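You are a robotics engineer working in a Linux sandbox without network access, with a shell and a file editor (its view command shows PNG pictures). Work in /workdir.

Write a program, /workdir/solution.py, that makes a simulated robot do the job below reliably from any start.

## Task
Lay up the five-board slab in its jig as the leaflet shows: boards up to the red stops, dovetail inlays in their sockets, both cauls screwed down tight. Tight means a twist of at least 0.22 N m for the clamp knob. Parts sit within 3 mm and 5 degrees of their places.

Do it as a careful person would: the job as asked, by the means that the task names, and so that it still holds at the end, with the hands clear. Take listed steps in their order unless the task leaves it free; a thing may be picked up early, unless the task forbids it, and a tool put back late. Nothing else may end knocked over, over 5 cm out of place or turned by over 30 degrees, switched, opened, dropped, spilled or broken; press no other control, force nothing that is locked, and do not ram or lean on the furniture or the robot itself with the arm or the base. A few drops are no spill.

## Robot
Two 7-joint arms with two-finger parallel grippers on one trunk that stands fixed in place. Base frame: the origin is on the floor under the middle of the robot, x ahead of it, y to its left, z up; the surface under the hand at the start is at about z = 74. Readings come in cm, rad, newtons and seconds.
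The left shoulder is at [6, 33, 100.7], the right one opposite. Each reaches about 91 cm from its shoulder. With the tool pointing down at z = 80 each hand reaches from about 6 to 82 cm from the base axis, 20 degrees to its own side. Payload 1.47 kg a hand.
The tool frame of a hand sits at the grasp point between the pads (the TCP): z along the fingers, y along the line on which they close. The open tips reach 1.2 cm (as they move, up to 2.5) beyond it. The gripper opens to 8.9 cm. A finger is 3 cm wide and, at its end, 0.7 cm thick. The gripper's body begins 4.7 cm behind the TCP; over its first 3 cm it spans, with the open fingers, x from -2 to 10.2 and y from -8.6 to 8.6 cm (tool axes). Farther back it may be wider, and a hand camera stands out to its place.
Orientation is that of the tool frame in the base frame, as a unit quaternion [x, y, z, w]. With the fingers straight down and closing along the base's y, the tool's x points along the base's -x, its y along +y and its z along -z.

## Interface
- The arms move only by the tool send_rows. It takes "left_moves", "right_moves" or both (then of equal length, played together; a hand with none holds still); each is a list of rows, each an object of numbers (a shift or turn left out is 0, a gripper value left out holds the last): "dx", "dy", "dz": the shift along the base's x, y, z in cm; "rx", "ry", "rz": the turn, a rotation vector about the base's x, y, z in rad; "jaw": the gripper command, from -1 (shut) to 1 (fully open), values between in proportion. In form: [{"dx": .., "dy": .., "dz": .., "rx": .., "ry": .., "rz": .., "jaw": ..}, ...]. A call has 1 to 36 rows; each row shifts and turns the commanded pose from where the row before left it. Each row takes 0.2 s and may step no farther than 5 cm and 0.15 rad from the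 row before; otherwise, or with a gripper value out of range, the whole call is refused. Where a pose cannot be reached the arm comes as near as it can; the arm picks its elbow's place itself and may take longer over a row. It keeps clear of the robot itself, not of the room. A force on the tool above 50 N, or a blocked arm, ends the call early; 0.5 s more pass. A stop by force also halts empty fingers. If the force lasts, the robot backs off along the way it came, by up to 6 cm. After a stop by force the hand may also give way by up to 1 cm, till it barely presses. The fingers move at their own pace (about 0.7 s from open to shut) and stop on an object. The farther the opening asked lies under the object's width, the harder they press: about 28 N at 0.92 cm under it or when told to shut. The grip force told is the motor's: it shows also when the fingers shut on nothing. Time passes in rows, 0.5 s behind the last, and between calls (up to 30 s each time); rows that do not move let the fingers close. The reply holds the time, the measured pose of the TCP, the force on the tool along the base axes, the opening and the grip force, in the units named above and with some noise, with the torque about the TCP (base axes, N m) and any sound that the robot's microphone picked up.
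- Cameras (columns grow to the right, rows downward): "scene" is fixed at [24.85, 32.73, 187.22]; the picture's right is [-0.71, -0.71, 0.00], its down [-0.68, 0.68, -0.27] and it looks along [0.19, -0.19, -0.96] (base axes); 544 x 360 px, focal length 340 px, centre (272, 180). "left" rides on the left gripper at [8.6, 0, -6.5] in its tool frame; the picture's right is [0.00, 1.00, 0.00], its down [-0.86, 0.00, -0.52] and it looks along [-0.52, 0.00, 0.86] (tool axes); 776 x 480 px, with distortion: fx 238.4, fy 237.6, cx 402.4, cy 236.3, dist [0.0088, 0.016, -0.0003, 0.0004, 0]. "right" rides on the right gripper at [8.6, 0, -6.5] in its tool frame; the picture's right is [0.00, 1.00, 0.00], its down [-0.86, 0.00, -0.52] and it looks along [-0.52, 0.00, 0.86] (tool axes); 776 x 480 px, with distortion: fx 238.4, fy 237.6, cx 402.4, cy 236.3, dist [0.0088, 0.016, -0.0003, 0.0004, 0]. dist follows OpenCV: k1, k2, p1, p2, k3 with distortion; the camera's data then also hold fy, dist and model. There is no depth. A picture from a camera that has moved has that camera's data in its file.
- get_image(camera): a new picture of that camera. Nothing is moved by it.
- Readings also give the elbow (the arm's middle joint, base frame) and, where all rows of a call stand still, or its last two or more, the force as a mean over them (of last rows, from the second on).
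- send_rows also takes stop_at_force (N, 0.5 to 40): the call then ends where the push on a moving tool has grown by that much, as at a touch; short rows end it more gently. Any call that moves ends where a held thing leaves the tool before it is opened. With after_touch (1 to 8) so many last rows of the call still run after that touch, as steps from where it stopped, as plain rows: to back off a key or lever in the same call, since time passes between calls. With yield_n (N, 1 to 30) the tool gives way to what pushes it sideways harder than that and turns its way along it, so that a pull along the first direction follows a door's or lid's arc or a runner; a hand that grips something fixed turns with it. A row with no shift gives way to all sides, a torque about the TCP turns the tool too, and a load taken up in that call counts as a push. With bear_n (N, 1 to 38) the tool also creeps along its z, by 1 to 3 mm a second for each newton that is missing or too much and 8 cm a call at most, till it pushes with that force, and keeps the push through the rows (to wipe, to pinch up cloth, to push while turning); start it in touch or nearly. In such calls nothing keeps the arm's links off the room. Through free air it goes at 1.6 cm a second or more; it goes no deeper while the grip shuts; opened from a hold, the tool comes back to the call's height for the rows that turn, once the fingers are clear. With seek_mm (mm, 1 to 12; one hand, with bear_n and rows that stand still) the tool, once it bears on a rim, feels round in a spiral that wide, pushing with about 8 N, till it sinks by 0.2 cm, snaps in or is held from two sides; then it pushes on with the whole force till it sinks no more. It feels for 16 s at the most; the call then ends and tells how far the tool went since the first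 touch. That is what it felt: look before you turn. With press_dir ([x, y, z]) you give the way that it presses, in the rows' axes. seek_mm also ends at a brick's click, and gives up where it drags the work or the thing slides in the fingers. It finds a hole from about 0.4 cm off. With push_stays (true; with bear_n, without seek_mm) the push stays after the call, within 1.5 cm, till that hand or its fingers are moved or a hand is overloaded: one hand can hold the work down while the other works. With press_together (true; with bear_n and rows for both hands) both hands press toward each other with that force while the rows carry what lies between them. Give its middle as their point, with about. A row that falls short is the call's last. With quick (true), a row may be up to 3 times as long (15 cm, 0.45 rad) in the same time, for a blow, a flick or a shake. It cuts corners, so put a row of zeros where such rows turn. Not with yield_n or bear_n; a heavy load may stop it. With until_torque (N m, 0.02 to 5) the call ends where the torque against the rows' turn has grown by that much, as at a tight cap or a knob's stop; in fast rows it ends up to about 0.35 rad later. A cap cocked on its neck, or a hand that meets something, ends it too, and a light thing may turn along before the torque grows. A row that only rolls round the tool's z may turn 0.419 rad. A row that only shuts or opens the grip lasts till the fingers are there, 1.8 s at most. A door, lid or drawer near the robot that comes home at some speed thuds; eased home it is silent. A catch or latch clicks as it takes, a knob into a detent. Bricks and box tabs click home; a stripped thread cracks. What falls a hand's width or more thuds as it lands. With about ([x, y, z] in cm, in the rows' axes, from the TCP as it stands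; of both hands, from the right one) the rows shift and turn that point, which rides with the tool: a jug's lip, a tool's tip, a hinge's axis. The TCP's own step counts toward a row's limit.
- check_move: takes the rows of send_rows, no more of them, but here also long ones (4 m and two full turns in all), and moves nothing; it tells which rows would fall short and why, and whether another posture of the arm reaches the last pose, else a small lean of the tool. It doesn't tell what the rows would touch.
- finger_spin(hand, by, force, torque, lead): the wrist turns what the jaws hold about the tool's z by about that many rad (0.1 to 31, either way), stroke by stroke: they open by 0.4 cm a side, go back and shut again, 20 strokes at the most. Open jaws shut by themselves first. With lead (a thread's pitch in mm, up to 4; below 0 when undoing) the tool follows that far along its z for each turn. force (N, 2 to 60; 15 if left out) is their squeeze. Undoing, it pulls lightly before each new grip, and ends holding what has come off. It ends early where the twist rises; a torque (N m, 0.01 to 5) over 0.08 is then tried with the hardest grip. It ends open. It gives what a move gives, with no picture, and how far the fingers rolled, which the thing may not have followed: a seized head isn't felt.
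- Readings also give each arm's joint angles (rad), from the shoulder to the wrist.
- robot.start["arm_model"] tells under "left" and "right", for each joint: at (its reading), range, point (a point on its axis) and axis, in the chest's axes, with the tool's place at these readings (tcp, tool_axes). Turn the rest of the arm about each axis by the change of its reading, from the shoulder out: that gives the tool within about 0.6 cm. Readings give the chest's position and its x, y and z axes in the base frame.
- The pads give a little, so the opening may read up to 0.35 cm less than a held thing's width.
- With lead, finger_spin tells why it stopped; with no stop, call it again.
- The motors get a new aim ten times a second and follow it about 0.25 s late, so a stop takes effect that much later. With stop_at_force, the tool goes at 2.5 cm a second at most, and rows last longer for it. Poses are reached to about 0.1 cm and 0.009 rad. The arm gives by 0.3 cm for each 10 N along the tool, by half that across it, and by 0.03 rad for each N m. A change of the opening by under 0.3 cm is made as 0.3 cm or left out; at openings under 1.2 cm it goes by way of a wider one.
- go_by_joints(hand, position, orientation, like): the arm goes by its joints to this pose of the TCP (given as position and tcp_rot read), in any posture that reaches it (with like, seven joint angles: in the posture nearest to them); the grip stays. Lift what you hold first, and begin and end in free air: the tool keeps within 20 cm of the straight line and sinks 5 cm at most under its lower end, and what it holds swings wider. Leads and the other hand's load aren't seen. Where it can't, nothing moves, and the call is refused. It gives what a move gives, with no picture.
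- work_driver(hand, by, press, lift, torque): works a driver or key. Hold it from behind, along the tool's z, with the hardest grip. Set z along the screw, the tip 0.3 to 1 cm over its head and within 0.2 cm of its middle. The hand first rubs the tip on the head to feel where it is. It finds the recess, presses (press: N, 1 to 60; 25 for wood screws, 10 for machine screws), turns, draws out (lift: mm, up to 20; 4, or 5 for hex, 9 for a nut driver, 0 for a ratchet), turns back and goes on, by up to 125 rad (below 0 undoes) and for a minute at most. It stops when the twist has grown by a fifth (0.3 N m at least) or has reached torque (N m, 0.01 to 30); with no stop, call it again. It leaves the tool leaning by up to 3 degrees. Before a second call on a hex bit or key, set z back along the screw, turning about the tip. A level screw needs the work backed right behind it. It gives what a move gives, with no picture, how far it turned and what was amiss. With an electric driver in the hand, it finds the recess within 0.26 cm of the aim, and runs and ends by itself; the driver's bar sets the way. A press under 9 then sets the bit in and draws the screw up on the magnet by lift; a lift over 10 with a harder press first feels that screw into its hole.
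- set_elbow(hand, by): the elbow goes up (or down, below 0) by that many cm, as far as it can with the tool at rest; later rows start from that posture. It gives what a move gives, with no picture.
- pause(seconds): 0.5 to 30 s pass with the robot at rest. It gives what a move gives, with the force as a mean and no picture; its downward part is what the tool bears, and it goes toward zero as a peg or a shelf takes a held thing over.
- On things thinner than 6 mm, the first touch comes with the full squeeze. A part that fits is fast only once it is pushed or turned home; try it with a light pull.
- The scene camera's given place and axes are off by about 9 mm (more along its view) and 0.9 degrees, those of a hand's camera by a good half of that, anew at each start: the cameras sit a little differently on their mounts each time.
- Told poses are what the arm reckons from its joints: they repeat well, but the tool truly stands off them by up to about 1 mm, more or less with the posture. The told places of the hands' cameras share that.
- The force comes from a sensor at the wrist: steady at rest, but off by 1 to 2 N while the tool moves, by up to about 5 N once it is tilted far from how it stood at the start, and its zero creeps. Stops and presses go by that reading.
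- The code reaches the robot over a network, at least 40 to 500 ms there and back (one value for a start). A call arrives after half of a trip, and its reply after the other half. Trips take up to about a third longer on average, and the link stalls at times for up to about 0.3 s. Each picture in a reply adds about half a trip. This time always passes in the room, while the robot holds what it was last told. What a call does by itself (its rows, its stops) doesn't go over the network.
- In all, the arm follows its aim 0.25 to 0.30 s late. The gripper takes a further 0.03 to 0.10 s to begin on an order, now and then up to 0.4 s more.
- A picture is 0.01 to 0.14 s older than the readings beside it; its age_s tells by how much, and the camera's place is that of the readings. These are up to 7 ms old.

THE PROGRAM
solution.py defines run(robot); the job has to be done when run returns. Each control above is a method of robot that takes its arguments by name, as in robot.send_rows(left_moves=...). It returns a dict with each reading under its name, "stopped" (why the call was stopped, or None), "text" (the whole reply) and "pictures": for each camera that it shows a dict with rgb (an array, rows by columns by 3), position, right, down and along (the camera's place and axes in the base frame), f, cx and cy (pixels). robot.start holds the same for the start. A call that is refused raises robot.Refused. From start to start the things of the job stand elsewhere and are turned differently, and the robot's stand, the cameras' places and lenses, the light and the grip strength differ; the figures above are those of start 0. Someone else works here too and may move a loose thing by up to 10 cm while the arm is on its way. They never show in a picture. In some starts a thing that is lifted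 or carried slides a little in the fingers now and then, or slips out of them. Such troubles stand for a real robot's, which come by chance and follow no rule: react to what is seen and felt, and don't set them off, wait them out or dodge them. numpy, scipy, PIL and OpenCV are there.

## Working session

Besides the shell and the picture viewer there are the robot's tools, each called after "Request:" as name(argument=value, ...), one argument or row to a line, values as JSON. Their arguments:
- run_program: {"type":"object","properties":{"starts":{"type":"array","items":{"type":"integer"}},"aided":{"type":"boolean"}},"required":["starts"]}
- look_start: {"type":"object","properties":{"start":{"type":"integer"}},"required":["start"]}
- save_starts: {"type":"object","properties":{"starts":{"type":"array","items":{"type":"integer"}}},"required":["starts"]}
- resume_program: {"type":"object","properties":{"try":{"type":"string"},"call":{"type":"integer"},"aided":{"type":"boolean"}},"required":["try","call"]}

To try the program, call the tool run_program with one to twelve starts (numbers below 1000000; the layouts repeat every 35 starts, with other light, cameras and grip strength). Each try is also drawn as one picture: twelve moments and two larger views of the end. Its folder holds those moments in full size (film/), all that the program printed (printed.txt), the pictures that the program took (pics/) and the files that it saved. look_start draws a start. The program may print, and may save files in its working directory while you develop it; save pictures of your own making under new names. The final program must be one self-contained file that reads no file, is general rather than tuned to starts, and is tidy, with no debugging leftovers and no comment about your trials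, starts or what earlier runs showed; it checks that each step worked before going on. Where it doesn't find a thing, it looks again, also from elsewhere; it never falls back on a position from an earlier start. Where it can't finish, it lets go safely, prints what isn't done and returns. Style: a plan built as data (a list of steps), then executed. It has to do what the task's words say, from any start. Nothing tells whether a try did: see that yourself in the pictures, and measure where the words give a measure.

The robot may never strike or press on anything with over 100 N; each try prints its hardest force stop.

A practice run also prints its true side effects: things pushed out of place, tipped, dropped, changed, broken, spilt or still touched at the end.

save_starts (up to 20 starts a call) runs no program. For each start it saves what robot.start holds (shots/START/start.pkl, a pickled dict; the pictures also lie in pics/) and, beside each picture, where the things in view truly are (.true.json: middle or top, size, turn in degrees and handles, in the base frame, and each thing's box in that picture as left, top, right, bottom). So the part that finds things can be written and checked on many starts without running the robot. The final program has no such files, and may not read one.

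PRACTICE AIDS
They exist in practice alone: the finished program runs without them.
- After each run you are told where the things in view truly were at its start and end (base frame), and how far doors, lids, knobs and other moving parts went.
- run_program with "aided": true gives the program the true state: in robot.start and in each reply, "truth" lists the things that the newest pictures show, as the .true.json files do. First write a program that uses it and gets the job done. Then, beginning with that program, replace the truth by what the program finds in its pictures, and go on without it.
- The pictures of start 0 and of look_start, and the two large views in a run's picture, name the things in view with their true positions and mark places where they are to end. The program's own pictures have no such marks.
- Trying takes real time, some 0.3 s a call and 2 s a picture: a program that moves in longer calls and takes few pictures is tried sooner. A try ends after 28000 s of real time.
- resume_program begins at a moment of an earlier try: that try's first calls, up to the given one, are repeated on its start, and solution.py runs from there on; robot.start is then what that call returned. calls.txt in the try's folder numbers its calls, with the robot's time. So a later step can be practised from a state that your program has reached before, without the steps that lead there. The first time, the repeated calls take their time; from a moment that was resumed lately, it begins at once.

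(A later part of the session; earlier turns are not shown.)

```bash
cd /workdir; cat dev/src/z_debug.py; cat dev/ed.py; cat dev/lv.py; cat dev/log.sh dev/at.sh dev/res.sh
```

```text
# ======== DEV ONLY
import time as _t, pickle as _pk, base64 as _b64, zlib as _z, traceback as _tb
np.set_printoptions(suppress=True, precision=2, linewidth=200)
_log = open('log.txt', 'w'); _n = [0]; _J = [None]; _pics = [0]; _off = [0]
def L(*a): print(*a, file=_log, flush=True)
def P(T):
    e = Rotation.from_matrix(T[:3, :3]).as_euler('ZYX', degrees=True)
    return '(%.2f %.2f %.2f|%.1f %.1f %.1f)' % (*T[:3, 3], e[0], e[1], wrap(e[2], 180) if abs(e[2]) > 135 else e[2])
_call = Link.call
def _c(self, control, **a):
    _n[0] += 1
    r = _call(self, control, **a)
    h = a.get('hand') or a.get('camera') or ('left' if 'left_moves' in a else 'right')
    if 'clock' in r:
        ex = {k: v for k, v in r.items() if not k.startswith(('left', 'right', 'chest', 'stopped ')) and k not in ('text', 'clock', 'pictures', 'truth') and v is not None}
        L(f'  #{_n[0]} t{r["clock"]} {control[:6]} {h[0]}', len(a.get(h + '_moves', [])), *[f'{k[:7]}={v}' for k, v in a.items() if not k.endswith('moves') and k not in ('hand', 'like', 'position', 'orientation', 'about')], P(getattr(_J[0], h).tool), 'F', r.get(h + '_mean force', r[h + '_force']), 'Tz', r[h + '_wrist_torque'][2], 'w', r[h + '_gripper_width'], 'q', ' '.join('%.1f' % q for q in r[h + '_joint angles']), str(ex).replace('the force on the tool changed by as much as was asked; the commanded pose now lies on the row\'s line, as far along as the tool got', 'touch') if ex else '')
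        arm = getattr(_J[0], h)
        if arm.load and r.get('truth'):
            k = arm.load.kind; c = apply(arm.tool @ arm.load_pose, [0, 0, k.size[2] / 2])
            t = min(r['truth'], key=lambda t: np.linalg.norm(t['centre'] - c)); d = (t['centre'] - c) @ arm.tool[:3, :3]
            last, _off[0] = _off[0], d
            if np.linalg.norm(d) < 6 and (np.linalg.norm(d) > 0.3 or t['tilt'] > 2) and np.linalg.norm(d - last) > 0.2: L('    TRUE load off (tool axes)', d, 'tilt', t['tilt'], 'yaw', t['yaw'], t['name'])
    elif control == 'get_image':
        _pics[0] += 1; arm = getattr(_J[0], h)
        L(f'  #{_n[0]} PIC {h}')
        pic = dict(r['pictures'][h]); pic['rgb'] = cv2.imencode('.png', pic['rgb'])[1]
        _pk.dump(dict(pic=pic, tool=arm.tool, opening=arm.opening, hand=h, state=_state(_J[0]), truth=r.get('truth')), open(f'v{_n[0]:04d}.pkl', 'wb'))
    return r
Link.call = _c
def _wrap(cls, name, fmt):
    f = getattr(cls, name) if cls else globals()[name]
    def g(*a, **k):
        r = f(*a, **k); L(' >', name, fmt(r, *a, **k)); return r
    setattr(cls, name, g) if cls else globals().__setitem__(name, g)
_fit = fit_edges
def fit_edges(view, shape, pose, *a, **k):
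    import sys
    r = _fit(view, shape, pose, *a, **k); who = sys._getframe(1).f_code.co_name
    if who not in ('measure', 'find_jig', 'find_leaflet', 'observe', '<genexpr>', 'locate', 'remeasure'):
        d = twist_between(pose, r.pose); L('    fit', who, 'seen %.2f sup %.2f' % (r.seen, r.support), d[:3], np.degrees(d[3:]).round(1))
    return r
_wrap(None, 'solve_mount', lambda r, *a: f'{P(r[0])} jig {P(r[1])} misfit {r[2]:.2f} sup {[round(float(f.support),2) for _, f in a[0]]}')
_wrap(None, 'detect', lambda r, v, k, *a: k.name + ' ' + ' '.join(P(f.pose) + '%.2f' % f.support for f in r))
_wrap(Joiner, 'inspect_load', lambda r, s, arm, *a: P(arm.load_pose))
_wrap(Joiner, 'measure_boards', lambda r, *a: str(r.round(2).tolist()))
def _true(kind, at, r=14):
    return [(t['name'][:5], t['centre'], t['yaw'], t['tilt']) for t in _J[0].link.readings.get('truth', []) if kind.name.split()[0] in t['name'] and np.linalg.norm(t['centre'][:2] - at[:2]) < r]
_wrap(Joiner, 'look_round', lambda r, s, k, spot, half: f'{k.name} {spot} {half} views {len(r[0])} -> ' + (f'{Thing(k, r[1].pose).middle} {P(r[1].pose)} slant {slant(r[1].pose):.0f} sup {r[1].support:.2f}' if r[1] else 'None') + f' TRUE {_true(k, spot, 2 * half)}')
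_wrap(Bench, 'lose', lambda r, s, t: f'{t.kind.name} {P(t.pose)} by {__import__("sys")._getframe(2).f_code.co_name} TRUE {_true(t.kind, t.middle, 11)}')
_wrap(Bench, 'relay', lambda r, s, arms, t, g: f'{t.kind.name} ' + (f'{r[0]:.1f} {r[1].name} from {P(t.pose @ r[2].tool)} to {P(r[3][0] @ r[2].tool)}' if r else 'None'))
_wrap(Joiner, 'turn_knob', lambda r, s, k, most, rate: f'{most} tight {r} {_true(KNOB, k.middle, 3)}')
_wrap(Joiner, 'slide_clear', lambda r, *a: r)
_wrap(Joiner, 'drag_nearer', lambda r, *a: r)
_wrap(None, 'find_leaflet', lambda r, *a: r and f'{P(r.pose)} {r.support:.2f}')
_rem = Bench.remeasure
def _r(self, view, thing):
    r = _rem(self, view, thing); L('    fit re-' + __import__('sys')._getframe(1).f_code.co_name, thing.kind.name, 'seen %.2f sup %.2f col %.2f' % (r.seen, r.support, colour_match(view, thing.kind, r.pose, self.others(thing))), twist_between(thing.pose, r.pose)[:2]); return r
Bench.remeasure = _r
_wrap(Joiner, 'pick', lambda r, s, arm, th, g: f'{arm.name} {th.kind.name} {P(th.pose)} grip {P(g.tool)} exact {g.exact} load {P(arm.load_pose)}')
_wrap(Joiner, 'release', lambda r, s, *a: f'{r.kind.name} in jig {P(inverse(s.bench.jig) @ r.pose)}')
_K = {k.name: k for k in [*STOCK, JIG, LEAFLET]}
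def _enc(v):
    if isinstance(v, Thing): return ('T', {k: _enc(x) for k, x in vars(v).items()})
    if isinstance(v, Kind): return ('K', v.name)
    if isinstance(v, np.ndarray): return ('A', v.tolist())
    return ('V', v)
def _dec(v):
    t, x = v
    return Thing(**{k: _dec(y) for k, y in x.items()}) if t == 'T' else _K[x] if t == 'K' else np.array(x) if t == 'A' else x
def _state(j):
    return dict(n=_n[0], jig=_enc(j.bench.jig), things=[_enc(t) for t in j.bench.things], parked=[a.name for a in j.parked],
                arms=[{k: _enc(getattr(a, k)) for k in ('aim', 'mount', 'bench_tint', 'load', 'load_pose', 'taken_at')} for a in j.arms])
def _restore(j, s):
    _n[0] = s['n']; j.bench.jig = _dec(s['jig']); j.bench.things = [_dec(t) for t in s['things']]; j.parked = {getattr(j, n) for n in s['parked']}
    for a, d in zip(j.arms, s['arms']):
        for k, v in d.items(): setattr(a, k, _dec(v))
CHAOS = {}
_dice = np.random.default_rng()
_follow = Arm.follow
def _f(self, poses, **o):
    if self.load and len(poses) > 9 and not o and not _J[0].upset and _dice.random() < CHAOS.get(self.load.kind.name.split()[-1], 0) / (1 + self.load.failures):
        n = int(_dice.integers(6, min(len(poses), 36))); rows = self.rows(poses[:n])
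        rows[-4]['jaw'] = 2 * (self.opening + 0.8) / MAX_OPENING - 1
        L('CHAOS'); self.send(rows); self.aim = self.tool; self.dropped = True
        raise Trouble('CHAOS')
    return _follow(self, poses, **o)
Arm.follow = _f
RESUME = None
EXPERIMENT = None
UNTIL = None
ATTEMPTS = CONTINUE = None
_perform = perform
def perform(joiner, step):
    i = [s.what for s in make_plan()].index(step.what)
    if _J[0] is None:
        _J[0] = joiner
        if RESUME: _restore(joiner, RESUME)
        if EXPERIMENT: EXPERIMENT(joiner); raise KeyboardInterrupt
    if RESUME and i < RESUME['step']: return True
    open(f'state{i}.txt', 'w').write(repr({**_state(joiner), 'step': i}))
    L(f'== STEP {i} {step.what} after call {_n[0]} cpu {_t.process_time():.0f}')
    if UNTIL is not None and i >= UNTIL: raise KeyboardInterrupt
    if ATTEMPTS: step.attempts = ATTEMPTS
    return _perform(joiner, step) or (CONTINUE and 'inlay' in step.what)
_run = run
def print(*a, file=None, **k):
    import builtins
    if file or not CHAOS or a[0].startswith(('The', 'Not', 'Trace')) or 'Error' in a[0]: builtins.print(*(a if file else [a[0][:60] if a[0].startswith('Not') else a[0]]), file=file, **k)
    if file is None: L('!!', f'#{_n[0]}', *a)
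def run(robot):
    t = _t.time()
    try: _run(robot)
    except KeyboardInterrupt: pass
    except Exception: print(_tb.format_exc()[-700:])
    open('state_end.txt', 'w').write(repr({**_state(_J[0]), 'step': 0}))
    L('real %.0f s, cpu %.0f, pics %d' % (_t.time() - t, _t.process_time(), _pics[0]))
import re
def sub(f,a,b,n=1):
    p='/workdir/dev/src/'+{'a':'a_shapes','b':'b_vision','c':'c_arm','d':'d_bench','e':'e_job','z':'z_debug'}.get(f,f)+'.py';s=open(p).read()
    assert s.count(a)>=1 and (n==0 or s.count(a)==n),(s.count(a),a); open(p,'w').write(s.replace(a,b))
def fn(f,name,new):
    """replace a whole def (method or function)"""
    p='/workdir/dev/src/'+{'a':'a_shapes','b':'b_vision','c':'c_arm','d':'d_bench','e':'e_job','z':'z_debug'}.get(f,f)+'.py';L=open(p).read().split('\n')
    idx=[i for i,l in enumerate(L) if re.match(r'\s*def '+name+r'\(',l)];assert len(idx)==1,(name,idx);i=idx[0]
    ind=len(L[i])-len(L[i].lstrip());j=i+1
    while j<len(L) and (not L[j].strip() or len(L[j])-len(L[j].lstrip())>ind): j+=1
    k=j
    while not L[k-1].strip(): k-=1
    L[i:k if new.strip() else j]=new.strip('\n').split('\n') if new.strip() else [];open(p,'w').write('\n'.join(L))
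# load saved views
import pickle,time,sys,glob,os
os.chdir('/workdir')
_src=''.join(open(f).read() for f in sorted(glob.glob('/workdir/dev/src/[a-y]_*.py')))
exec(compile(_src,'/tmp/all.py','exec')); open('/tmp/all.py','w').write(_src)
sys.path.insert(0,'/workdir/dev')
from mont import mont
from stats import truth
np.set_printoptions(suppress=True, precision=2, linewidth=200)
_K = {k.name: k for k in [*STOCK, JIG, LEAFLET]}
def _dec(v):
    t, x = v
    return Thing(**{k: _dec(y) for k, y in x.items()}) if t == 'T' else _K[x] if t == 'K' else np.array(x) if t == 'A' else x
def P(T):
    e = Rotation.from_matrix(T[:3, :3]).as_euler('ZYX', degrees=True)
    return '(%.2f %.2f %.2f|%.1f %.1f %.1f)' % (*T[:3, 3], e[0], e[1], wrap(e[2], 180) if abs(e[2]) > 135 else e[2])
def rundir(r):
    return r if os.path.isdir(str(r)) else sorted(glob.glob(f'/workdir/runs/{r}*' if isinstance(r,str) else f'/workdir/runs/{r:03d}*'))[0]
def lv(run,n,mount='saved'):
    d=pickle.load(open(f'{rundir(run)}/v{n:04d}.pkl','rb'));pic=dict(d['pic']);pic['rgb']=cv2.imdecode(pic['rgb'],1)
    st=d['state'];a={k:_dec(v) for k,v in st['arms'][d['hand']=='right'].items()}
    v=View(pic,d['tool'],d['opening'],a['mount'] if isinstance(mount,str) else mount,a['bench_tint'])
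    v.arm=a;v.things=[_dec(t) for t in st['things']];v.jig=_dec(st['jig']);v.truth=d['truth'];v.name=d['hand'];v.opening=d['opening']
    return v
def draw(v,items=(),crop=None,scale=1):
    im=np.ascontiguousarray(v.rgb.astype(np.uint8)[...,::-1])
    x0=y0=0
    if crop: x0,y0,x1,y1=crop; im=im[y0:y1,x0:x1]
    im=cv2.resize(im,None,fx=scale,fy=scale,interpolation=cv2.INTER_CUBIC)
    for k,(shape,pose) in enumerate(items):
        pts=apply(pose,shape.points);pts=pts[~shape.hides(pose,pts,v.eye,-0.02)];pts=pts[v.sees(pts)]
        for p in (v.project(pts)-[x0,y0]+0.5)*scale-0.5: cv2.circle(im,(int(round(p[0])),int(round(p[1]))),1 if scale>1 else 0,[(0,255,0),(255,0,255),(255,255,0),(0,0,255)][k%4],-1)
    return im
def show(ims,cols=2,scale=1,labels=None): mont(ims,'/workdir/view/m.png',cols,scale,labels)
class _R:
    class Refused(Exception): pass
    def __init__(s,n=0): s.start=pickle.load(open(f'/workdir/shots/{n}/start.pkl','rb'))
def joiner(run,step):
    s=eval(open(f'{rundir(run)}/state{step}.txt').read()) if not isinstance(run,dict) else run
    j=Joiner(_R());j.bench.jig = _dec(s['jig']); j.bench.things = [_dec(t) for t in s['things']]; j.parked = {getattr(j, n) for n in s['parked']}
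    for a, d in zip(j.arms, s['arms']):
        for k, v in d.items(): setattr(a, k, _dec(v))
    return j
def pics(run): return [int(os.path.basename(f)[1:5]) for f in sorted(glob.glob(rundir(run)+'/v*.pkl'))]
#!/bin/bash
# log.sh run from_step to_step  (full)   |  log.sh run s (summary)
d=$(ls -d /workdir/runs/$1* | head -1)
if [ "$2" = s ]; then grep -v '^  #' $d/log.txt | grep -v '^    fit' | grep -v 'detect [a-z ]* $' | cut -c1-${3:-200}
elif [ "$2" = c ]; then awk -v a=$3 -v b=$4 '/^  #/{n=substr($1,2)+0} n>=a&&n<=b' $d/log.txt | grep -v 'detect [a-z ]* $' | sed 's/ q [-0-9. ]*/ /; s/send_r //; s/ t[0-9.]* / /' | cut -c1-${5:-170}
else awk -v a=$2 -v b=$3 '/^== STEP/{n=$3} n>=a&&n<=b' $d/log.txt | grep -v 'detect [a-z ]* $' | sed 's/ q [-0-9. ]*/ /; s/send_r //; s/ t[0-9.]* / /' | cut -c1-170; fi
#!/bin/bash
# at.sh run k before after : log round the k-th trouble (with joints)
f=/workdir/runs/$1/log.txt; n=$(grep '!!' $f | sed -n $2p | awk '{print substr($2,2)}')
awk -v a=$((n-$3)) -v b=$((n+$4)) '/^  #/{n=substr($1,2)+0} n>=a&&n<=b' $f | grep -v 'detect [a-z ]* $' | sed 's/send_r //; s/ t[0-9.]* / /; s/ Tz [-0-9.]*//' | if [ "$5" = q ]; then cat; else sed 's/ q [-0-9. ]*/ /'; fi | cut -c1-190
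#!/bin/bash
# res.sh run step [extra]: build for resuming
d=$(ls -d /workdir/runs/$1* | head -1); f=$d/state$2.txt
/workdir/dev/build.sh "RESUME=$(cat $f)
$3"; python3 -c "
import numpy as np
print('$d', 'call', eval(open('$f').read())['n'])"
```

```bash
cd /workdir; cat dev/src/b_vision.py
```

```text
# ---------------------------------------------------------------- pictures

# How far a measured pose may be off in each of its six directions before the fit (cm, rad).
LYING = np.array([1.0, 1.0, 0.03, 0.002, 0.002, 0.5])
FREE = np.array([1.0, 1.0, 1.0, 0.1, 0.1, 0.5])
ARM_ERROR = np.array([0.03, 0.03, 0.03, 0.001, 0.001, 0.001])


def tints_of(rgb):
    logs = np.log(rgb + 1.0)
    return np.stack([logs[..., 0] - logs[..., 1], logs[..., 1] - logs[..., 2], np.log(rgb.mean(axis=-1) + 1)], axis=-1)


@dataclass
class Fit:
    """A pose measured in one view, with the share of the edges that were in sight and that matched."""
    pose: np.ndarray
    seen: float = 0.0
    support: float = 0.0
    information: np.ndarray = None


class View:
    """One picture of a hand camera. The mount is the correction of the camera's told pose."""

    def __init__(self, picture, tool, opening, mount, bench_tint):
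        self.rgb = np.asarray(picture["rgb"], np.float32)
        self.focal = np.array([picture["f"], picture["fy"]])
        self.centre = np.array([picture["cx"], picture["cy"]])
        self.distortion = picture["dist"]
        self.told = pose_at(*picture["position"])
        axes = np.transpose([picture["right"], picture["down"], picture["along"]])
        self.told[:3, :3] = Rotation.from_matrix(axes).as_matrix()
        self.tool, self.hand, self.bench_tint = tool, hand_shape(round(opening, 1)), bench_tint
        self.camera = self.told if mount is None else self.told @ mount
        self.hand_margin = 0.9 if mount is None else 0.15

    @property
    def eye(self):
        return self.camera[:3, 3]

    def project(self, points):
        local = (points - self.eye) @ self.camera[:3, :3]
        depth = np.maximum(local[:, 2], 0.01)
        x, y = np.clip(local[:, 0] / depth, -4, 4), np.clip(local[:, 1] / depth, -4, 4)
        k1, k2, p1, p2, k3 = self.distortion
        r2 = x * x + y * y
        gain = 1 + r2 * (k1 + r2 * (k2 + r2 * k3))
        bent = np.c_[x * gain + 2 * p1 * x * y + p2 * (r2 + 2 * x * x), y * gain + p1 * (r2 + 2 * y * y) + 2 * p2 * x * y]
        return bent * self.focal + self.centre

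    def sees(self, points, others=()):
        """Which points lie in the picture, hidden neither by the hand nor by the other things."""
        pixels = self.project(points)
        seen = ((pixels > 4) & (pixels < np.array(self.rgb.shape[1::-1]) - 5)).all(axis=1)
        seen[seen] = ~self.hand.hides(self.tool, points[seen], self.eye, self.hand_margin)
        for other in others:
            seen[seen] = ~other.kind.shape.hides(other.pose, points[seen], self.eye, -0.05)
        return seen

    def colours(self, pixels):
        pixels = pixels.astype(np.float32)
        return cv2.remap(self.rgb, pixels[..., 0], pixels[..., 1], cv2.INTER_CUBIC, borderMode=cv2.BORDER_REPLICATE)

    def plan_view(self, middle, half, cell):
        """A level square about a point, as a grid of points and the tints that the picture has there."""
        steps = np.arange(-half, half + cell / 2, cell)
        grid = np.stack(np.meshgrid(steps, steps, [0.0], indexing="ij"), axis=-1)[:, :, 0] + middle
        rgb = self.colours(self.project(grid.reshape(-1, 3)).reshape(len(steps), -1, 2))
        return grid, tints_of(cv2.GaussianBlur(np.clip(rgb, 0, 255), (0, 0), 0.7))

    def common_tints(self, middle, depth, others=()):
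        """The tints of a level strip across the bench, the commonest first."""
        grid, tints = self.plan_view(middle, 45, 1.5)
        tints = tints[self.sees(grid.reshape(-1, 3), others).reshape(grid.shape[:2]) & (abs(grid[..., 0] - middle[0]) < depth)]
        modes = []
        while len(tints) and len(modes) < 4:
            kinship = np.exp(-0.5 * (((tints[:, None] - tints) / [0.04, 0.04, 0.25]) ** 2).sum(axis=2))
            weights = kinship[np.argmax(kinship.sum(axis=1))]
            modes.append(weights @ tints / weights.sum())
            tints = tints[weights < 0.2]
        return modes

    def likeness(self, kind, tints):
        return np.exp(-0.25 * (((tints - self.bench_tint - kind.tint) / kind.spread) ** 2).sum(axis=-1) ** 1.5)


class EdgeScan:
    """The picture's contrast along short lines across each visible edge point of a shape."""

    def __init__(self, view, shape, pose, others, span):
        points = apply(pose, shape.points)
        facing = ~shape.hides(pose, points, view.eye, -0.02)
        self.chosen = np.flatnonzero(facing)[view.sees(points[facing], others)]
        self.weights = shape.weights[self.chosen]
        self.seen = self.weights.sum() / max(shape.weights[facing].sum(), 1)
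        if len(self.chosen) < 8:
            self.seen = 0.0
            return
        self.points = points = points[self.chosen]
        pixels = view.project(points)
        slopes = np.stack([view.project(points + 0.01 * axis) - pixels for axis in np.eye(3)], axis=2) / 0.01
        along = np.einsum("nij,nj->ni", slopes, shape.tangents[self.chosen] @ pose[:3, :3].T)
        along /= np.linalg.norm(along, axis=1, keepdims=True) + 1e-9
        across = np.c_[-along[:, 1], along[:, 0]]
        pull = np.einsum("ni,nij->nj", across, slopes)
        self.jacobian = np.c_[pull, np.cross(points - pose[:3, 3], pull)]
        reach = int(min(60, 3 + (abs(self.jacobian @ span.T)).sum(axis=1).max()))
        offsets = np.arange(-2 * reach - 2, 2 * reach + 3) / 2
        lines = pixels[:, None] + offsets[:, None] * across[:, None]
        rgb = np.mean([view.colours(lines + k * along[:, None]) for k in (-1.2, 0, 1.2)], axis=0)
        self.offsets = offsets[2:-2]
        self.contrast = np.linalg.norm(rgb[:, 4:] + rgb[:, 3:-1] - rgb[:, 1:-3] - rgb[:, :-4], axis=2) / 3
        self.strength = self.contrast ** 2 / (self.contrast ** 2 + (3 + 0.05 * rgb[:, 2:-2].mean(axis=2)) ** 2)

    def votes(self, twists, coarseness):
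        """How much contrast each twist lays the edges on; they may be off by that share of the whole range."""
        crest = self.contrast / (cv2.dilate(self.contrast, np.ones((1, 5))) + 1e-6)
        width = 1 + 2 * int(coarseness * np.median(np.ptp(self.jacobian @ twists.T, axis=1)) / 3)
        worth = cv2.blur(cv2.dilate(self.strength * crest, np.ones((1, width))), (width, 1))
        columns = np.rint(2 * (self.jacobian @ twists.T - self.offsets[0])).astype(int)
        return self.weights @ np.take_along_axis(worth, np.clip(columns, 0, len(self.offsets) - 1), axis=1)

    def nearest_edges(self):
        """For each line, how far off the nearest good edge lies (pixels) and how clear it is."""
        before, here, after = self.contrast[:, :-2], self.contrast[:, 1:-1], self.contrast[:, 2:]
        peaks = (here >= before) & (here > after)
        best = np.argmax(peaks * np.sqrt(here) * np.exp(-0.5 * (self.offsets[1:-1] / 1.5) ** 2), axis=1)
        at = np.arange(len(best)), best
        fine = 0.25 * (before[at] - after[at]) / np.minimum(before[at] - 2 * here[at] + after[at], -1e-6)
        return self.offsets[best + 1] + np.clip(fine, -0.25, 0.25), peaks[at] * self.strength[:, 1:-1][at]


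def search_span(x=0.0, y=0.0, z=0.0, roll=0.0, pitch=0.0, yaw=0.0):
    return np.r_[x, y, z, np.radians([roll, pitch, yaw])]


def fit_edges(views, shape, pose, span=None, slack=LYING, others=(), axes=None, focus=None):
    """Fit a shape to some pictures: a grid search within the span, then robust least squares.

    Span and slack are taken along the given axes (the base's by default). With a focus, the
    edges near that point count most.
    """
    def scans_at(pose, ways):
        return [scan for scan in (EdgeScan(view, shape, pose, others, ways) for view in views) if scan.seen]

    frame = np.kron(np.eye(2), np.eye(3) if axes is None else axes)
    for shrink in (1.0, 0.3) if span is not None else ():
        ways = np.diag(span * shrink)[span > 0] @ frame.T
        count = 13 if len(ways) <= 3 else 7
        twists = np.array(list(product(np.linspace(-1, 1, count), repeat=len(ways)))) @ ways
        scans = scans_at(pose, ways)
        if not scans:
            return Fit(pose)
        pose = twisted(pose, twists[np.argmax(sum(scan.votes(twists, 1 / count) for scan in scans))])
    start, prior = pose, frame @ np.diag(slack ** -2.0) @ frame.T
    for scale in (1.2, 0.7, 0.5):
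        scans = scans_at(pose, np.zeros((1, 6)))
        if not scans:
            return Fit(pose)
        chosen, jacobian, offsets, clarity = map(np.concatenate, zip(*[(scan.chosen, scan.jacobian, *scan.nearest_edges()) for scan in scans]))
        worth = shape.weights[chosen] * clarity
        if focus is not None:
            worth /= 1 + (np.linalg.norm(apply(pose, shape.points[chosen]) - focus, axis=1) / 4) ** 2
        step, so_far = np.zeros(6), twist_between(start, pose)
        for _ in range(4):
            weights = worth / (1 + ((offsets - jacobian @ step) / scale) ** 2) ** 2
            information = jacobian.T @ (weights[:, None] * jacobian) + prior
            step = np.linalg.solve(information, jacobian.T @ (weights * offsets) - prior @ so_far)
        pose = twisted(pose, step)
    matched = clarity * (abs(offsets - jacobian @ step) < 0.8)
    along_x = abs(shape.tangents[chosen, 0]) > 0.4
    support = np.mean([matched @ share / (share.sum() + 0.5) for share in (shape.weights[chosen] ** 2 * [along_x, ~along_x])])
    return Fit(pose, max(scan.seen for scan in scans), support, information)


def colour_peaks(view, kind, level, others, middle=None, half=50.0):
    """Rough poses at which a patch of the kind's colour and size lies at the given level."""
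    cell = 0.25 if kind.small else 0.4
    middle = view.eye if middle is None else middle
    grid, tints = view.plan_view([*middle[:2], level + kind.size[2] * (0.6 if kind.small else 1)], half, cell)
    like = view.likeness(kind, tints).astype(np.float32)
    coloured = like > 0.05
    like[coloured] *= view.sees(grid[coloured], others)
    size = np.array([2.6, 2.6] if kind.small else kind.size[:2]) / 2
    rim = 2.2 if kind.small else 1.2
    steps = np.arange(-int((np.hypot(*size) + rim) / cell), int((np.hypot(*size) + rim) / cell) + 1) * cell
    spots = np.stack(np.meshgrid(steps, steps, indexing="ij"), axis=-1)
    yaws = [0] if kind.small else range(-90, 90, 4)
    scores = []
    for yaw in yaws:
        outside = (abs(spots @ pose_at(yaw=yaw)[:2, :2]) - size).max(axis=2)
        body, border = outside < 0, (outside > rim - 1) & (outside < rim)
        kernel = body / body.sum() - 0.7 * border / border.sum()
        scores.append(cv2.filter2D(like, -1, kernel.astype(np.float32), borderType=cv2.BORDER_CONSTANT))
    score, turn = np.max(scores, axis=0), np.argmax(scores, axis=0)
    peaks = []
    while len(peaks) < (12 if kind.small else 3) and score.max() > 0.17:
        at = np.unravel_index(np.argmax(score), score.shape)
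        peaks.append(pose_at(*grid[at][:2], level, yaws[turn[at]]))
        score[(abs(apply(inverse(peaks[-1]), grid)[..., :2]) < size + 1.3).all(axis=2)] = 0
    return peaks


def colour_match(view, kind, pose, others=()):
    """How much of the thing's top has its colour."""
    long = np.argmax(kind.size[:2])
    spots = np.zeros((24, 3))
    spots[:, long], spots[:, 2] = np.linspace(-0.42, 0.42, 24) * kind.size[long], kind.size[2]
    spots = apply(pose, spots)
    spots = spots[view.sees(spots, others)]
    if not len(spots):
        return 0.0
    rgb = np.clip(view.colours(view.project(spots)[None])[0], 0, 255)
    return float(view.likeness(kind, np.median(tints_of(rgb), axis=0)))


def measure(view, kind, rough, others=()):
    """The best fit of a thing that lies flat near a rough pose, whichever way round it is."""
    if kind.small:
        turns, span = np.arange(0, kind.period, 22.5), search_span(0.9, 0.9, yaw=12)
    else:
        turns, span = np.arange(0, kind.period, 180), search_span(1.0, 1.0, yaw=3.5)
    fits = [fit_edges([view], kind.shape, rough @ pose_at(yaw=turn), span, others=others) for turn in turns]
    return max(fits, key=lambda fit: fit.support)


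def detect(view, kind, level, known, middle, half):
    """The things of a kind, other than the known ones, that lie flat at a level around a point."""
    def is_new(pose, things):
        heart = apply(pose, [(0, 0, kind.size[2] / 2)])
        return all(thing.kind.shape.gap(thing.pose, heart)[0] > 0.7 for thing in things)

    peaks = [peak for peak in colour_peaks(view, kind, level, known, middle, half) if is_new(peak, known)]
    found = []
    for fit in sorted((measure(view, kind, peak, known) for peak in peaks), key=lambda fit: -fit.support):
        if (fit.support > 0.55 and fit.seen > 0.7 and colour_match(view, kind, fit.pose, known) > 0.1
                and is_new(fit.pose, [*known, *(Thing(kind, other.pose) for other in found)])):
            found.append(fit)
    return found


def colour_volume(views, kind, known, corner, counts, cell):
    """For a grid of points in space, how well all the views that see a point agree that it has the kind's colour."""
    points = corner + cell * np.indices(counts).reshape(3, -1).T
    likes = []
    for view in views:
        like = view.likeness(kind, tints_of(cv2.GaussianBlur(view.rgb, (0, 0), 1.2))).astype(np.float32)
        pixels = view.project(points).astype(np.float32).reshape(counts[0], -1, 2)
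        likes.append(np.sqrt(cv2.remap(like, pixels, None, cv2.INTER_LINEAR)).ravel())
    likes, volume = np.array(likes), np.zeros(len(points))
    worth = np.flatnonzero(np.sort(likes, axis=0)[-2] > 0.15)
    seen = np.array([view.sees(points[worth], known) for view in views])
    volume[worth] = np.where(seen, likes[:, worth], 1).min(axis=0) * np.minimum(seen.sum(axis=0), 2) ** 2 / 4
    return gaussian_filter(volume.reshape(counts), 0.8)


def filling_poses(volume, kind, corner, cell):
    """Poses, the best first, at which the kind's shape just fills a lump of the volume: a random search."""
    def scores(places, turns):
        spots = (np.einsum("nij,pj->inp", turns.as_matrix(), probes) + (places - corner).T[..., None]) / cell
        return map_coordinates(volume, spots, order=1) @ weights

    dice, heart = np.random.default_rng(0), pose_at(z=-kind.size[2] / 2)
    probes = dice.uniform(-1, 1, (3000, 3)) * (np.divide(kind.size, 2) + 1.3)
    gaps = kind.shape.gap(heart, probes)
    probes, weights = np.vstack([probes[gaps < 0][:90], probes[gaps > 0.4][:90]]), np.repeat([1, -0.8], 90) / 90
    chance = gaussian_filter(volume, 1 / cell).ravel() ** 3 + 1e-15
    places = corner + cell * np.transpose(np.unravel_index(dice.choice(chance.size, 1500, p=chance / chance.sum()), volume.shape))
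    turns = Rotation.from_euler("ZYX", dice.uniform(-1, 1, (1500, 3)) * ([np.pi] * 3 if kind.small else [np.pi, 0.2, 0.2]))
    levers = np.sqrt(np.sum(np.square(kind.size)) - np.square(kind.size)) / 2
    best = scores(places, turns)
    for size, keep in zip(np.geomspace(0.9, 0.08, 90), np.geomspace(1500, 60, 90).astype(int)):
        new_places = places + turns.apply(dice.normal(0, size, places.shape) * np.sqrt(kind.size) / 2)
        new_turns = turns * Rotation.from_rotvec(dice.normal(0, size, places.shape) * 1.5 / levers)
        new = scores(new_places, new_turns)
        chosen = (np.arange(len(new)) + len(new) * (new > best))[np.argsort(-np.maximum(best, new))[:keep]]
        best, places, turns = np.r_[best, new][chosen], np.r_[places, new_places][chosen], Rotation.concatenate([turns, new_turns])[chosen]
    return [twisted(np.eye(4), np.r_[place, turn]) @ heart for place, turn, score in zip(places, turns.as_rotvec(), best) if score > 0.1]


def locate(views, kind, known, middle, half):
    """The fit of a stray thing that lies in any attitude, on or against others, around a point of the bench."""
    def merit(fit):
        """The fit's support, less a share for sinking into the bench or other things, or for floating over them."""
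        outline = apply(fit.pose, shape.points)
        gap = min(outline[:, 2].min() - middle[2], *(thing.kind.shape.gap(thing.pose, outline).min() for thing in known))
        return fit.support + 0.015 * fit.pose[2, 2] - 0.5 * max(0, -gap - 0.15, min(gap - 0.2, 0.4))

    def fit_near(pose, way):
        pose = kind.turned(pose, roll=180 * (kind is CAUL and slant(pose) > 90))
        return fit_edges(views, shape, pose, search_span(way, way, way), np.array([1, 1, 1, 0.3, 0.3, 0.3]), known)

    shape, cell, corner = kind.shape.evened(), max(0.25, half / 50), middle - [half, half, 0]
    volume = colour_volume(views, kind, known, corner, (np.array([2 * half, 2 * half, 12]) / cell).astype(int), cell)
    alike = {"yaw": 180} if kind in BOARD_KINDS else {"yaw": 22.5} if kind is KNOB else {"roll": 90}
    guesses = [kind.turned(rough, **angles) for rough in filling_poses(volume, kind, corner, cell)[:60:6] for angles in ({}, alike)]
    fits = [fit_near(pose, 0.5) for guess in guesses for pose in (guess, kind.levelled(guess))]
    fits = [fit_near(kind.turned(fit.pose, pitch=pitch, **angles), way)
            for fit in sorted(fits, key=merit)[-4:] for pitch, angles, way in product((0, 180), ({}, alike), (0.3, 0.9))]
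    return max((fit for fit in fits if merit(fit) > 0.42), key=merit, default=None)


def find_jig(view, rough=None):
    """The jig's pose in all six directions, as a camera that is not calibrated yet sees it."""
    def guesses():
        if rough is not None:
            yield from (shifted(rough, [x, y, 0]) for x, y in ((0, 0), *product((-1, 1), repeat=2)))
        for tint in view.common_tints([58, view.eye[1], BENCH_Z], 30):
            view.bench_tint = tint - JIG.tint
            yield from (peak @ pose_at(yaw=turn) for peak in colour_peaks(view, JIG, BENCH_Z, ())[:1] for turn in (0, 180))

    for guess in guesses():
        fits = [fit_edges([view], JIG.shape, raised(guess, height), search_span(1.8, 1.8, yaw=3), FREE) for height in (-0.8, 0, 0.8)]
        best = fit_edges([view], JIG.shape, max(fits, key=lambda fit: fit.support).pose, search_span(0.3, 0.3, 0.5), FREE)
        if best.support > 0.68 and best.seen > 0.5:
            return best
    return None


def find_leaflet(view, jig):
    """The leaflet's stand, from the near edge of its pale sheet beyond the jig."""
    def is_pale(points):
        tints = tints_of(np.clip(view.colours(view.project(points.reshape(-1, 3)).reshape(len(points), -1, 2)), 0, 255))
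        pale = (tints[..., 2] - view.bench_tint[2] > 0.45) & (tints[..., 0] < view.bench_tint[0] - 0.08)
        pale[pale] = view.sees(points[pale])
        return pale

    def rim_contrast(pose):
        rim = apply(pose, LEAFLET.shape.points)
        inside, outside = is_pale(rim + np.multiply.outer([-0.06, 0.1], rim - rim.mean(axis=0)))
        return inside.sum() - 2 * outside.sum()

    level, half = jig[2, 3], LEAFLET.size[1] / 2
    grid = view.plan_view([*view.eye[:2], level], 80, 0.5)[0]
    patch = (is_pale(grid) & (apply(inverse(jig), grid)[..., 0] > STUD_X)).astype(np.uint8)
    count, labels, stats, _ = cv2.connectedComponentsWithStats(cv2.morphologyEx(patch, cv2.MORPH_OPEN, np.ones((2, 2))))
    if count < 2:
        return None
    spots, feet = grid[labels == 1 + np.argmax(stats[1:, cv2.CC_STAT_AREA])], []
    for yaw in range(-30, 31, 2):
        turned = apply(pose_at(yaw=-yaw), spots)
        foot = turned[turned[:, 0] < np.percentile(turned[:, 0], 0.3) + 1.5]
        feet.append((len(foot), yaw, foot[:, 0].min(), foot[:, 1].mean()))
    _, yaw, front, y = max(feet)
    guesses = [pose_at(yaw=yaw) @ pose_at(front + ahead, y, level, turn) @ pose_at(y=aside)
               for ahead, turn, aside in product((-2, 0, 2), (-4, 0, 4), np.linspace(-half, half, 23))]
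    fits = [fit_edges([view], LEAFLET.shape, guess, search_span(2, 2.5, yaw=4)) for guess in sorted(guesses, key=rim_contrast)[-8:]]
    return max((fit for fit in fits if fit.support > 0.72), key=lambda fit: fit.support, default=None)


def solve_mount(sightings, bench_z):
    """The camera's mount and the jig's pose that best explain (view, fit) pairs and the felt bench height."""
    def misfit(unknowns):
        mount, jig = twisted(np.eye(4), unknowns[:6]), twisted(level_jig, np.r_[unknowns[6:9], 0, 0, unknowns[9]])
        errors = [scale @ twist_between(fit.pose, view.camera @ inverse(view.told @ mount) @ jig)
                  for (view, fit), scale in zip(sightings, scales)]
        return np.r_[np.concatenate(errors), (jig[2, 3] - bench_z) / 0.02, unknowns[:6] / FREE]

    first = sightings[0][1].pose
    level_jig = pose_at(*first[:2, 3], bench_z, heading(first))
    scales = [np.linalg.cholesky(np.linalg.inv(np.linalg.inv(fit.information) + np.diag(ARM_ERROR ** 2))).T
              for _, fit in sightings]
    solution = least_squares(misfit, np.zeros(10), loss="soft_l1", f_scale=2, x_scale=np.r_[FREE, 1, 1, 1, 0.1])
    jig = twisted(level_jig, np.r_[solution.x[6:9], 0, 0, solution.x[9]])
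    return twisted(np.eye(4), solution.x[:6]), jig, float(np.sqrt(np.mean(solution.fun ** 2)))
```

```bash
cd /workdir; cat dev/src/a_shapes.py
```

```text
"""Lay up the five-board slab: boards, dovetail inlays, cauls, clamp knobs.

Lengths are in cm and angles in degrees unless said otherwise; a pose is a 4 x 4 matrix.
Things are found by their colour and then measured by fitting their edges to the pictures
of the hand cameras, which are first calibrated on the jig.
"""
from contextlib import suppress
from copy import copy
from dataclasses import dataclass
from functools import lru_cache
from itertools import islice, product

import cv2
import numpy as np
from scipy.ndimage import gaussian_filter, map_coordinates
from scipy.optimize import least_squares
from scipy.spatial import ConvexHull
from scipy.spatial.transform import Rotation

# ---------------------------------------------------------------- poses


def pose_at(x=0.0, y=0.0, z=0.0, yaw=0.0, pitch=0.0, roll=0.0):
    pose = np.eye(4)
    pose[:3, :3] = Rotation.from_euler("ZYX", [yaw, pitch, roll], degrees=True).as_matrix()
    pose[:3, 3] = x, y, z
    return pose


def inverse(pose):
    return np.linalg.inv(pose)


def apply(pose, points):
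    return np.asarray(points, float) @ pose[:3, :3].T + pose[:3, 3]


def shifted(pose, shift):
    pose = pose.copy()
    pose[:3, 3] += shift
    return pose


def raised(pose, height):
    return shifted(pose, [0, 0, height])


def twisted(pose, twist):
    """The pose shifted by twist[:3] and turned about its own origin by twist[3:] (rad)."""
    pose = shifted(pose, twist[:3])
    pose[:3, :3] = Rotation.from_rotvec(twist[3:]).as_matrix() @ pose[:3, :3]
    return pose


def twist_between(start, end):
    turn = Rotation.from_matrix(end[:3, :3] @ start[:3, :3].T)
    return np.r_[end[:3, 3] - start[:3, 3], turn.as_rotvec()]


def distance(one, other):
    return float(np.linalg.norm(one[:3, 3] - other[:3, 3]))


def heading(pose):
    return float(np.degrees(np.arctan2(pose[1, 0], pose[0, 0])))


def slant(pose):
    return float(np.degrees(np.arccos(np.clip(pose[2, 2], -1, 1))))


def wrap(angle, period=360.0):
    return (angle + period / 2) % period - period / 2


# ---------------------------------------------------------------- shapes
# The jig's frame lies on the bench under the middle of its plate, with x toward the two red
# stops and y toward the red fence. A part's frame lies under its middle, and has the jig's
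# axes once the part is in its place.

BENCH_Z = 74.0
PLATE_TOP, RAIL_TOP, STOP_TOP, STUD_TOP = 1.2, 2.95, 4.32, 8.2
STOP_X, FENCE_Y, STUD_X, RAIL_Y = 12.09, 13.01, 14.0, 10.5
BOARD_WIDTH, BOARD_LENGTH, THICKNESS, SOCKET_DEPTH = 4.4, 26.0, 2.0, 1.0
SLAB_TOP = RAIL_TOP + THICKNESS
CAUL_TOP = SLAB_TOP + THICKNESS
LEAD_IN, THREAD_PITCH, KNOB_WIDTH = 0.4, 0.125, 3.33
THREAD_TOP = STUD_TOP - LEAD_IN
TIGHT = 0.33  # N m: half as much again as the job asks for

# From the leaflet: the boards from the stops on, and the y of the sockets along each joint.
BOARDS = ("brown", "red", "cream", "pink", "grey")
JOINTS = ((4.4, -5.2), (-1.4,), (2.0, -6.2), (6.0, -3.0))


def rectangle(x0, x1, y0, y1):
    return [(x0, y0), (x1, y0), (x1, y1), (x0, y1)]


def polygon(radius, corners, x=0.0, y=0.0):
    angles = (np.arange(corners) + 0.5) * 2 * np.pi / corners
    return [(x + radius * np.cos(a), y + radius * np.sin(a)) for a in angles]


def prism(outline, z0, z1):
    return [(x, y, z) for x, y in outline for z in (z0, z1)]


def ring(outline, z, weight=1.0):
    return [((*a, z), (*b, z), weight) for a, b in zip(outline, outline[1:] + outline[:1])]


def wireframe(outline, z0, z1):
    uprights = [((*corner, z0), (*corner, z1), 0.5) for corner in outline]
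    return ring(outline, z1) + ring(outline, z0, 0.4) + uprights


class Shape:
    """A rigid body: convex pieces for sight and clearance, and weighted points along its edges."""

    def __init__(self, pieces, edges=(), spacing=0.3):
        self.pieces = [np.unique(ConvexHull(piece).equations.round(6), axis=0) for piece in pieces]
        self.corners = np.vstack(pieces)
        self.radius = np.linalg.norm(self.corners, axis=1).max()
        samples = []
        for start, end, weight in edges:
            run = np.subtract(end, start)
            length = np.linalg.norm(run)
            count = max(1, round(length / (spacing if length < 5 else 2 * spacing)))
            samples += [(*(start + run * (i + 0.5) / count), *(run / length), weight) for i in range(count)]
        samples = np.reshape(samples, (-1, 7))
        self.points, self.tangents, self.weights = samples[:, :3], samples[:, 3:6], samples[:, 6]

    def evened(self):
        """The shape with equal weight on all edges, for when it is not known which way up it lies."""
        twin = copy(self)
        twin.weights = np.ones_like(self.weights)
        return twin

    def gap(self, pose, points):
        """How far each point lies outside the body (at least)."""
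        local = apply(inverse(pose), points)
        return np.min([(local @ p[:, :3].T + p[:, 3]).max(axis=1) for p in self.pieces], axis=0)

    def hides(self, pose, points, eye, margin):
        """Which points the body, grown by the margin, hides from the eye."""
        back = inverse(pose)
        points, eye = apply(back, points), apply(back, eye)
        rays = eye - points
        miss = np.linalg.norm(np.cross(points, rays), axis=1) / np.linalg.norm(rays, axis=1)
        near = np.flatnonzero(miss < self.radius + 2 * abs(margin))
        hidden = np.zeros(len(points), bool)
        for planes in self.pieces if len(near) else ():
            rate = planes[:, :3] @ rays[near].T + 1e-9
            crossing = (margin - planes[:, 3:] - planes[:, :3] @ points[near].T) / rate
            enter, leave = np.where(rate < 0, crossing, 0).max(axis=0), np.where(rate > 0, crossing, 1).min(axis=0)
            hidden[near] |= enter < leave
        return hidden


def jig_shape():
    blocks = [(rectangle(-15.55, 15.55, -14.57, 14.57), 0, PLATE_TOP),
              (rectangle(-10.15, 12.15, FENCE_Y, FENCE_Y + 1.27), PLATE_TOP, STOP_TOP)]
    for y in (-RAIL_Y, RAIL_Y):
        blocks += [(rectangle(-15.35, 15.35, y - 1.5, y + 1.5), PLATE_TOP, RAIL_TOP),
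                   (rectangle(STOP_X, STOP_X + 1, y - 1.48, y + 1.48), RAIL_TOP, STOP_TOP)]
    studs = [(polygon(0.43, 8, x, y), RAIL_TOP, STUD_TOP) for x in (-STUD_X, STUD_X) for y in (-RAIL_Y, RAIL_Y)]
    return Shape([prism(*block) for block in blocks + studs], [e for block in blocks for e in wireframe(*block)], 0.4)


def board_shape(index):
    side, end, inner, neck, wing = 2.19, BOARD_LENGTH / 2, 0.35, 0.56, 1.06
    floor = THICKNESS - SOCKET_DEPTH
    whole = rectangle(-side, side, -end, end)
    pieces = [prism(whole, 0, floor), prism(rectangle(-inner, inner, -end, end), 0, THICKNESS)]
    edges, outline = ring(whole, 0, 0.4), []
    for sign, joint in ((1, index - 1), (-1, index)):
        sockets = sorted(sign * y for y in JOINTS[joint]) if 0 <= joint < len(JOINTS) else []
        notches = [[(sign * x, sign * (y + dy)) for x, dy in ((side, -neck), (inner, -wing), (inner, wing), (side, neck))]
                   for y in sockets]
        flank = [(sign * side, -sign * end), *(corner for notch in notches for corner in notch), (sign * side, sign * end)]
        teeth = [(sign * inner, -sign * end), *flank, (sign * inner, sign * end)]
        pieces += [prism(teeth[i:i + 4], 0, THICKNESS) for i in range(0, len(teeth), 4)]
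        edges += [edge for notch in notches for edge in ring(notch, floor, 0.4)]
        outline += flank
    return Shape(pieces, edges + ring(outline, THICKNESS), 0.25)


def inlay_shape():
    """A bow tie with a chamfered foot."""
    body, foot = ([(0, -neck), (end, -wing), (end, wing), (0, neck), (-end, wing), (-end, -wing)]
                  for end, wing, neck in ((1.8, 1.0, 0.5), (1.67, 0.85, 0.37)))
    wing = np.array(prism(body[:4], 0.25, 2.4) + prism(foot[:4], 0, 0))
    return Shape([wing, wing * [-1, 1, 1]], wireframe(body, 0.25, 2.4) + ring(foot, 0, 0.4), 0.2)


def caul_shape():
    outline = rectangle(-15.57, 15.57, -1.49, 1.49)
    holes = [edge for x in (-STUD_X, STUD_X) for edge in ring(polygon(0.5, 16, x), THICKNESS)]
    return Shape([prism(outline, 0, THICKNESS)], wireframe(outline, 0, THICKNESS) + holes)


def knob_shape():
    """An eight-sided head on a round collar."""
    head, collar, bore = polygon(1.8, 8), polygon(1.15, 16), polygon(0.43, 16)
    edges = wireframe(head, 0.75, 2.1) + ring(bore, 2.1) + ring(collar, 0, 0.4) + ring(bore, 0, 0.4)
    return Shape([prism(head, 0.75, 2.1), prism(collar, 0, 0.75)], edges, 0.25)


def leaflet_shape():
    """The leaflet's stand, from the middle of its foot: the sheet leans back along x."""
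    half, depth, height = 21.4, 15.25, 26.6
    sheet = [(0, -half, 0), (0, half, 0), (depth, half, height), (depth, -half, height)]
    edges = [(a, b, 1.0) for a, b in zip(sheet, sheet[1:] + sheet[:1])]
    return Shape([sheet + [(20, -half, 0), (20, half, 0)]], edges, 0.5)


@dataclass(eq=False)
class Kind:
    """A sort of thing. Its tint is (log R/G, log G/B, log brightness), less that of the bench."""
    name: str
    shape: Shape
    size: tuple
    period: float
    tint: tuple
    spread: tuple

    @property
    def small(self):
        return max(self.size) < 5

    def turned(self, pose, **angles):
        """The pose turned about the part's middle."""
        return pose @ pose_at(z=self.size[2] / 2, **angles) @ pose_at(z=-self.size[2] / 2)

    def face_toward(self, direction):
        """The normal of the face that looks most nearly in a direction, both in the part's frame."""
        turns = np.radians(np.arange(0, 360, min(self.period, 90)))
        normals = np.vstack([(0, 0, 1), (0, 0, -1), np.c_[np.cos(turns), np.sin(turns), 0 * turns]])
        return normals[np.argmax(normals @ direction)]

    def tipped(self, pose, face, angle=None):
        """The pose turned about the part's middle to bring a face upward: all the way, or by an angle."""
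        normal = pose[:3, :3] @ face
        axis = np.cross(normal, [0, 0, 1])
        turn = np.arctan2(np.linalg.norm(axis), normal[2]) if angle is None else np.radians(angle)
        twist = np.r_[0, 0, 0, turn * axis / (np.linalg.norm(axis) + 1e-12)]
        return twisted(pose @ pose_at(z=self.size[2] / 2), twist) @ pose_at(z=-self.size[2] / 2)

    def levelled(self, pose):
        return self.tipped(pose, self.face_toward(pose[2, :3]))

    def heights(self, pose):
        return apply(pose, self.shape.corners)[:, 2]


BOARD_TINTS = {"brown": ((0.09, 0.09, -0.1), (0.05, 0.045, 0.45)),
               "red": ((0.42, 0.11, 0.15), (0.1, 0.07, 0.5)),
               "cream": ((-0.12, 0.07, 0.75), (0.06, 0.06, 0.4)),
               "pink": ((0.09, 0.0, 0.58), (0.05, 0.05, 0.3)),
               "grey": ((-0.16, -0.1, 0.58), (0.05, 0.05, 0.35))}
BOARD_KINDS = [Kind(f"{colour} board", board_shape(i), (BOARD_WIDTH, BOARD_LENGTH, THICKNESS), 360, *BOARD_TINTS[colour])
               for i, colour in enumerate(BOARDS)]
INLAY = Kind("inlay", inlay_shape(), (3.6, 2.0, 2.4), 180, (0.04, 0.62, 0.3), (0.12, 0.15, 0.7))
CAUL = Kind("caul", caul_shape(), (31.2, 3.0, THICKNESS), 180, (0.01, 0.21, 0.54), (0.05, 0.06, 0.4))
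KNOB = Kind("knob", knob_shape(), (3.33, 3.33, 2.1), 45, (-0.19, -0.12, -0.7), (0.08, 0.08, 0.55))
JIG = Kind("jig", jig_shape(), (31.1, 18.0, PLATE_TOP), 360, (-0.05, 0.14, 0.45), (0.05, 0.06, 0.3))
LEAFLET = Kind("leaflet", leaflet_shape(), (20.0, 42.8, 0.0), 360, (-0.17, -0.05, 0.9), (0.08, 0.08, 0.6))


@dataclass(eq=False)
class Thing:
    kind: Kind
    pose: np.ndarray
    placed: bool = False
    failures: int = 0

    @property
    def middle(self):
        return apply(self.pose, [0, 0, self.kind.size[2] / 2])

    @property
    def least_support(self):
        """The share of its edges that must match for it to count as seen; less for one that is hard to make out."""
        return (0.47 if self.kind.small else 0.59) - 0.03 * min(self.failures, 5)


# ---------------------------------------------------------------- the hand

MAX_OPENING = 8.88
CAMERA_SEAT = np.array([8.63, 0.0, -6.46])


def tip_reach(opening):
    """How far the finger tips stand beyond the TCP: they swing on links as the jaws move."""
    return float(np.sqrt(5.47 ** 2 - (opening / 2 - 0.9) ** 2) - 3.0)


@lru_cache(maxsize=None)
def hand_shape(opening):
    """What the hand's own camera sees of the hand, in the tool frame."""
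    tip, pad = tip_reach(opening), opening / 2
    pieces = [prism(rectangle(-2.7, 2.7, -5.4, 5.4), -15, -4.4)]
    for side in (-1, 1):
        finger = [(pad, tip), (pad + 0.75, tip), (pad + 1.25, tip - 1), (pad + 1.25, tip - 4), (pad, tip - 4)]
        link = [(pad - 0.4, tip - 3.9), (pad + 1.6, tip - 3.4), (pad + 5, tip - 7), (pad - 0.4, tip - 7)]
        pieces += [[(x, side * y, z) for y, z in outline for x in (-half, half)]
                   for outline, half in ((finger, 1.5), (link, 1.3))]
    return Shape(pieces)
```

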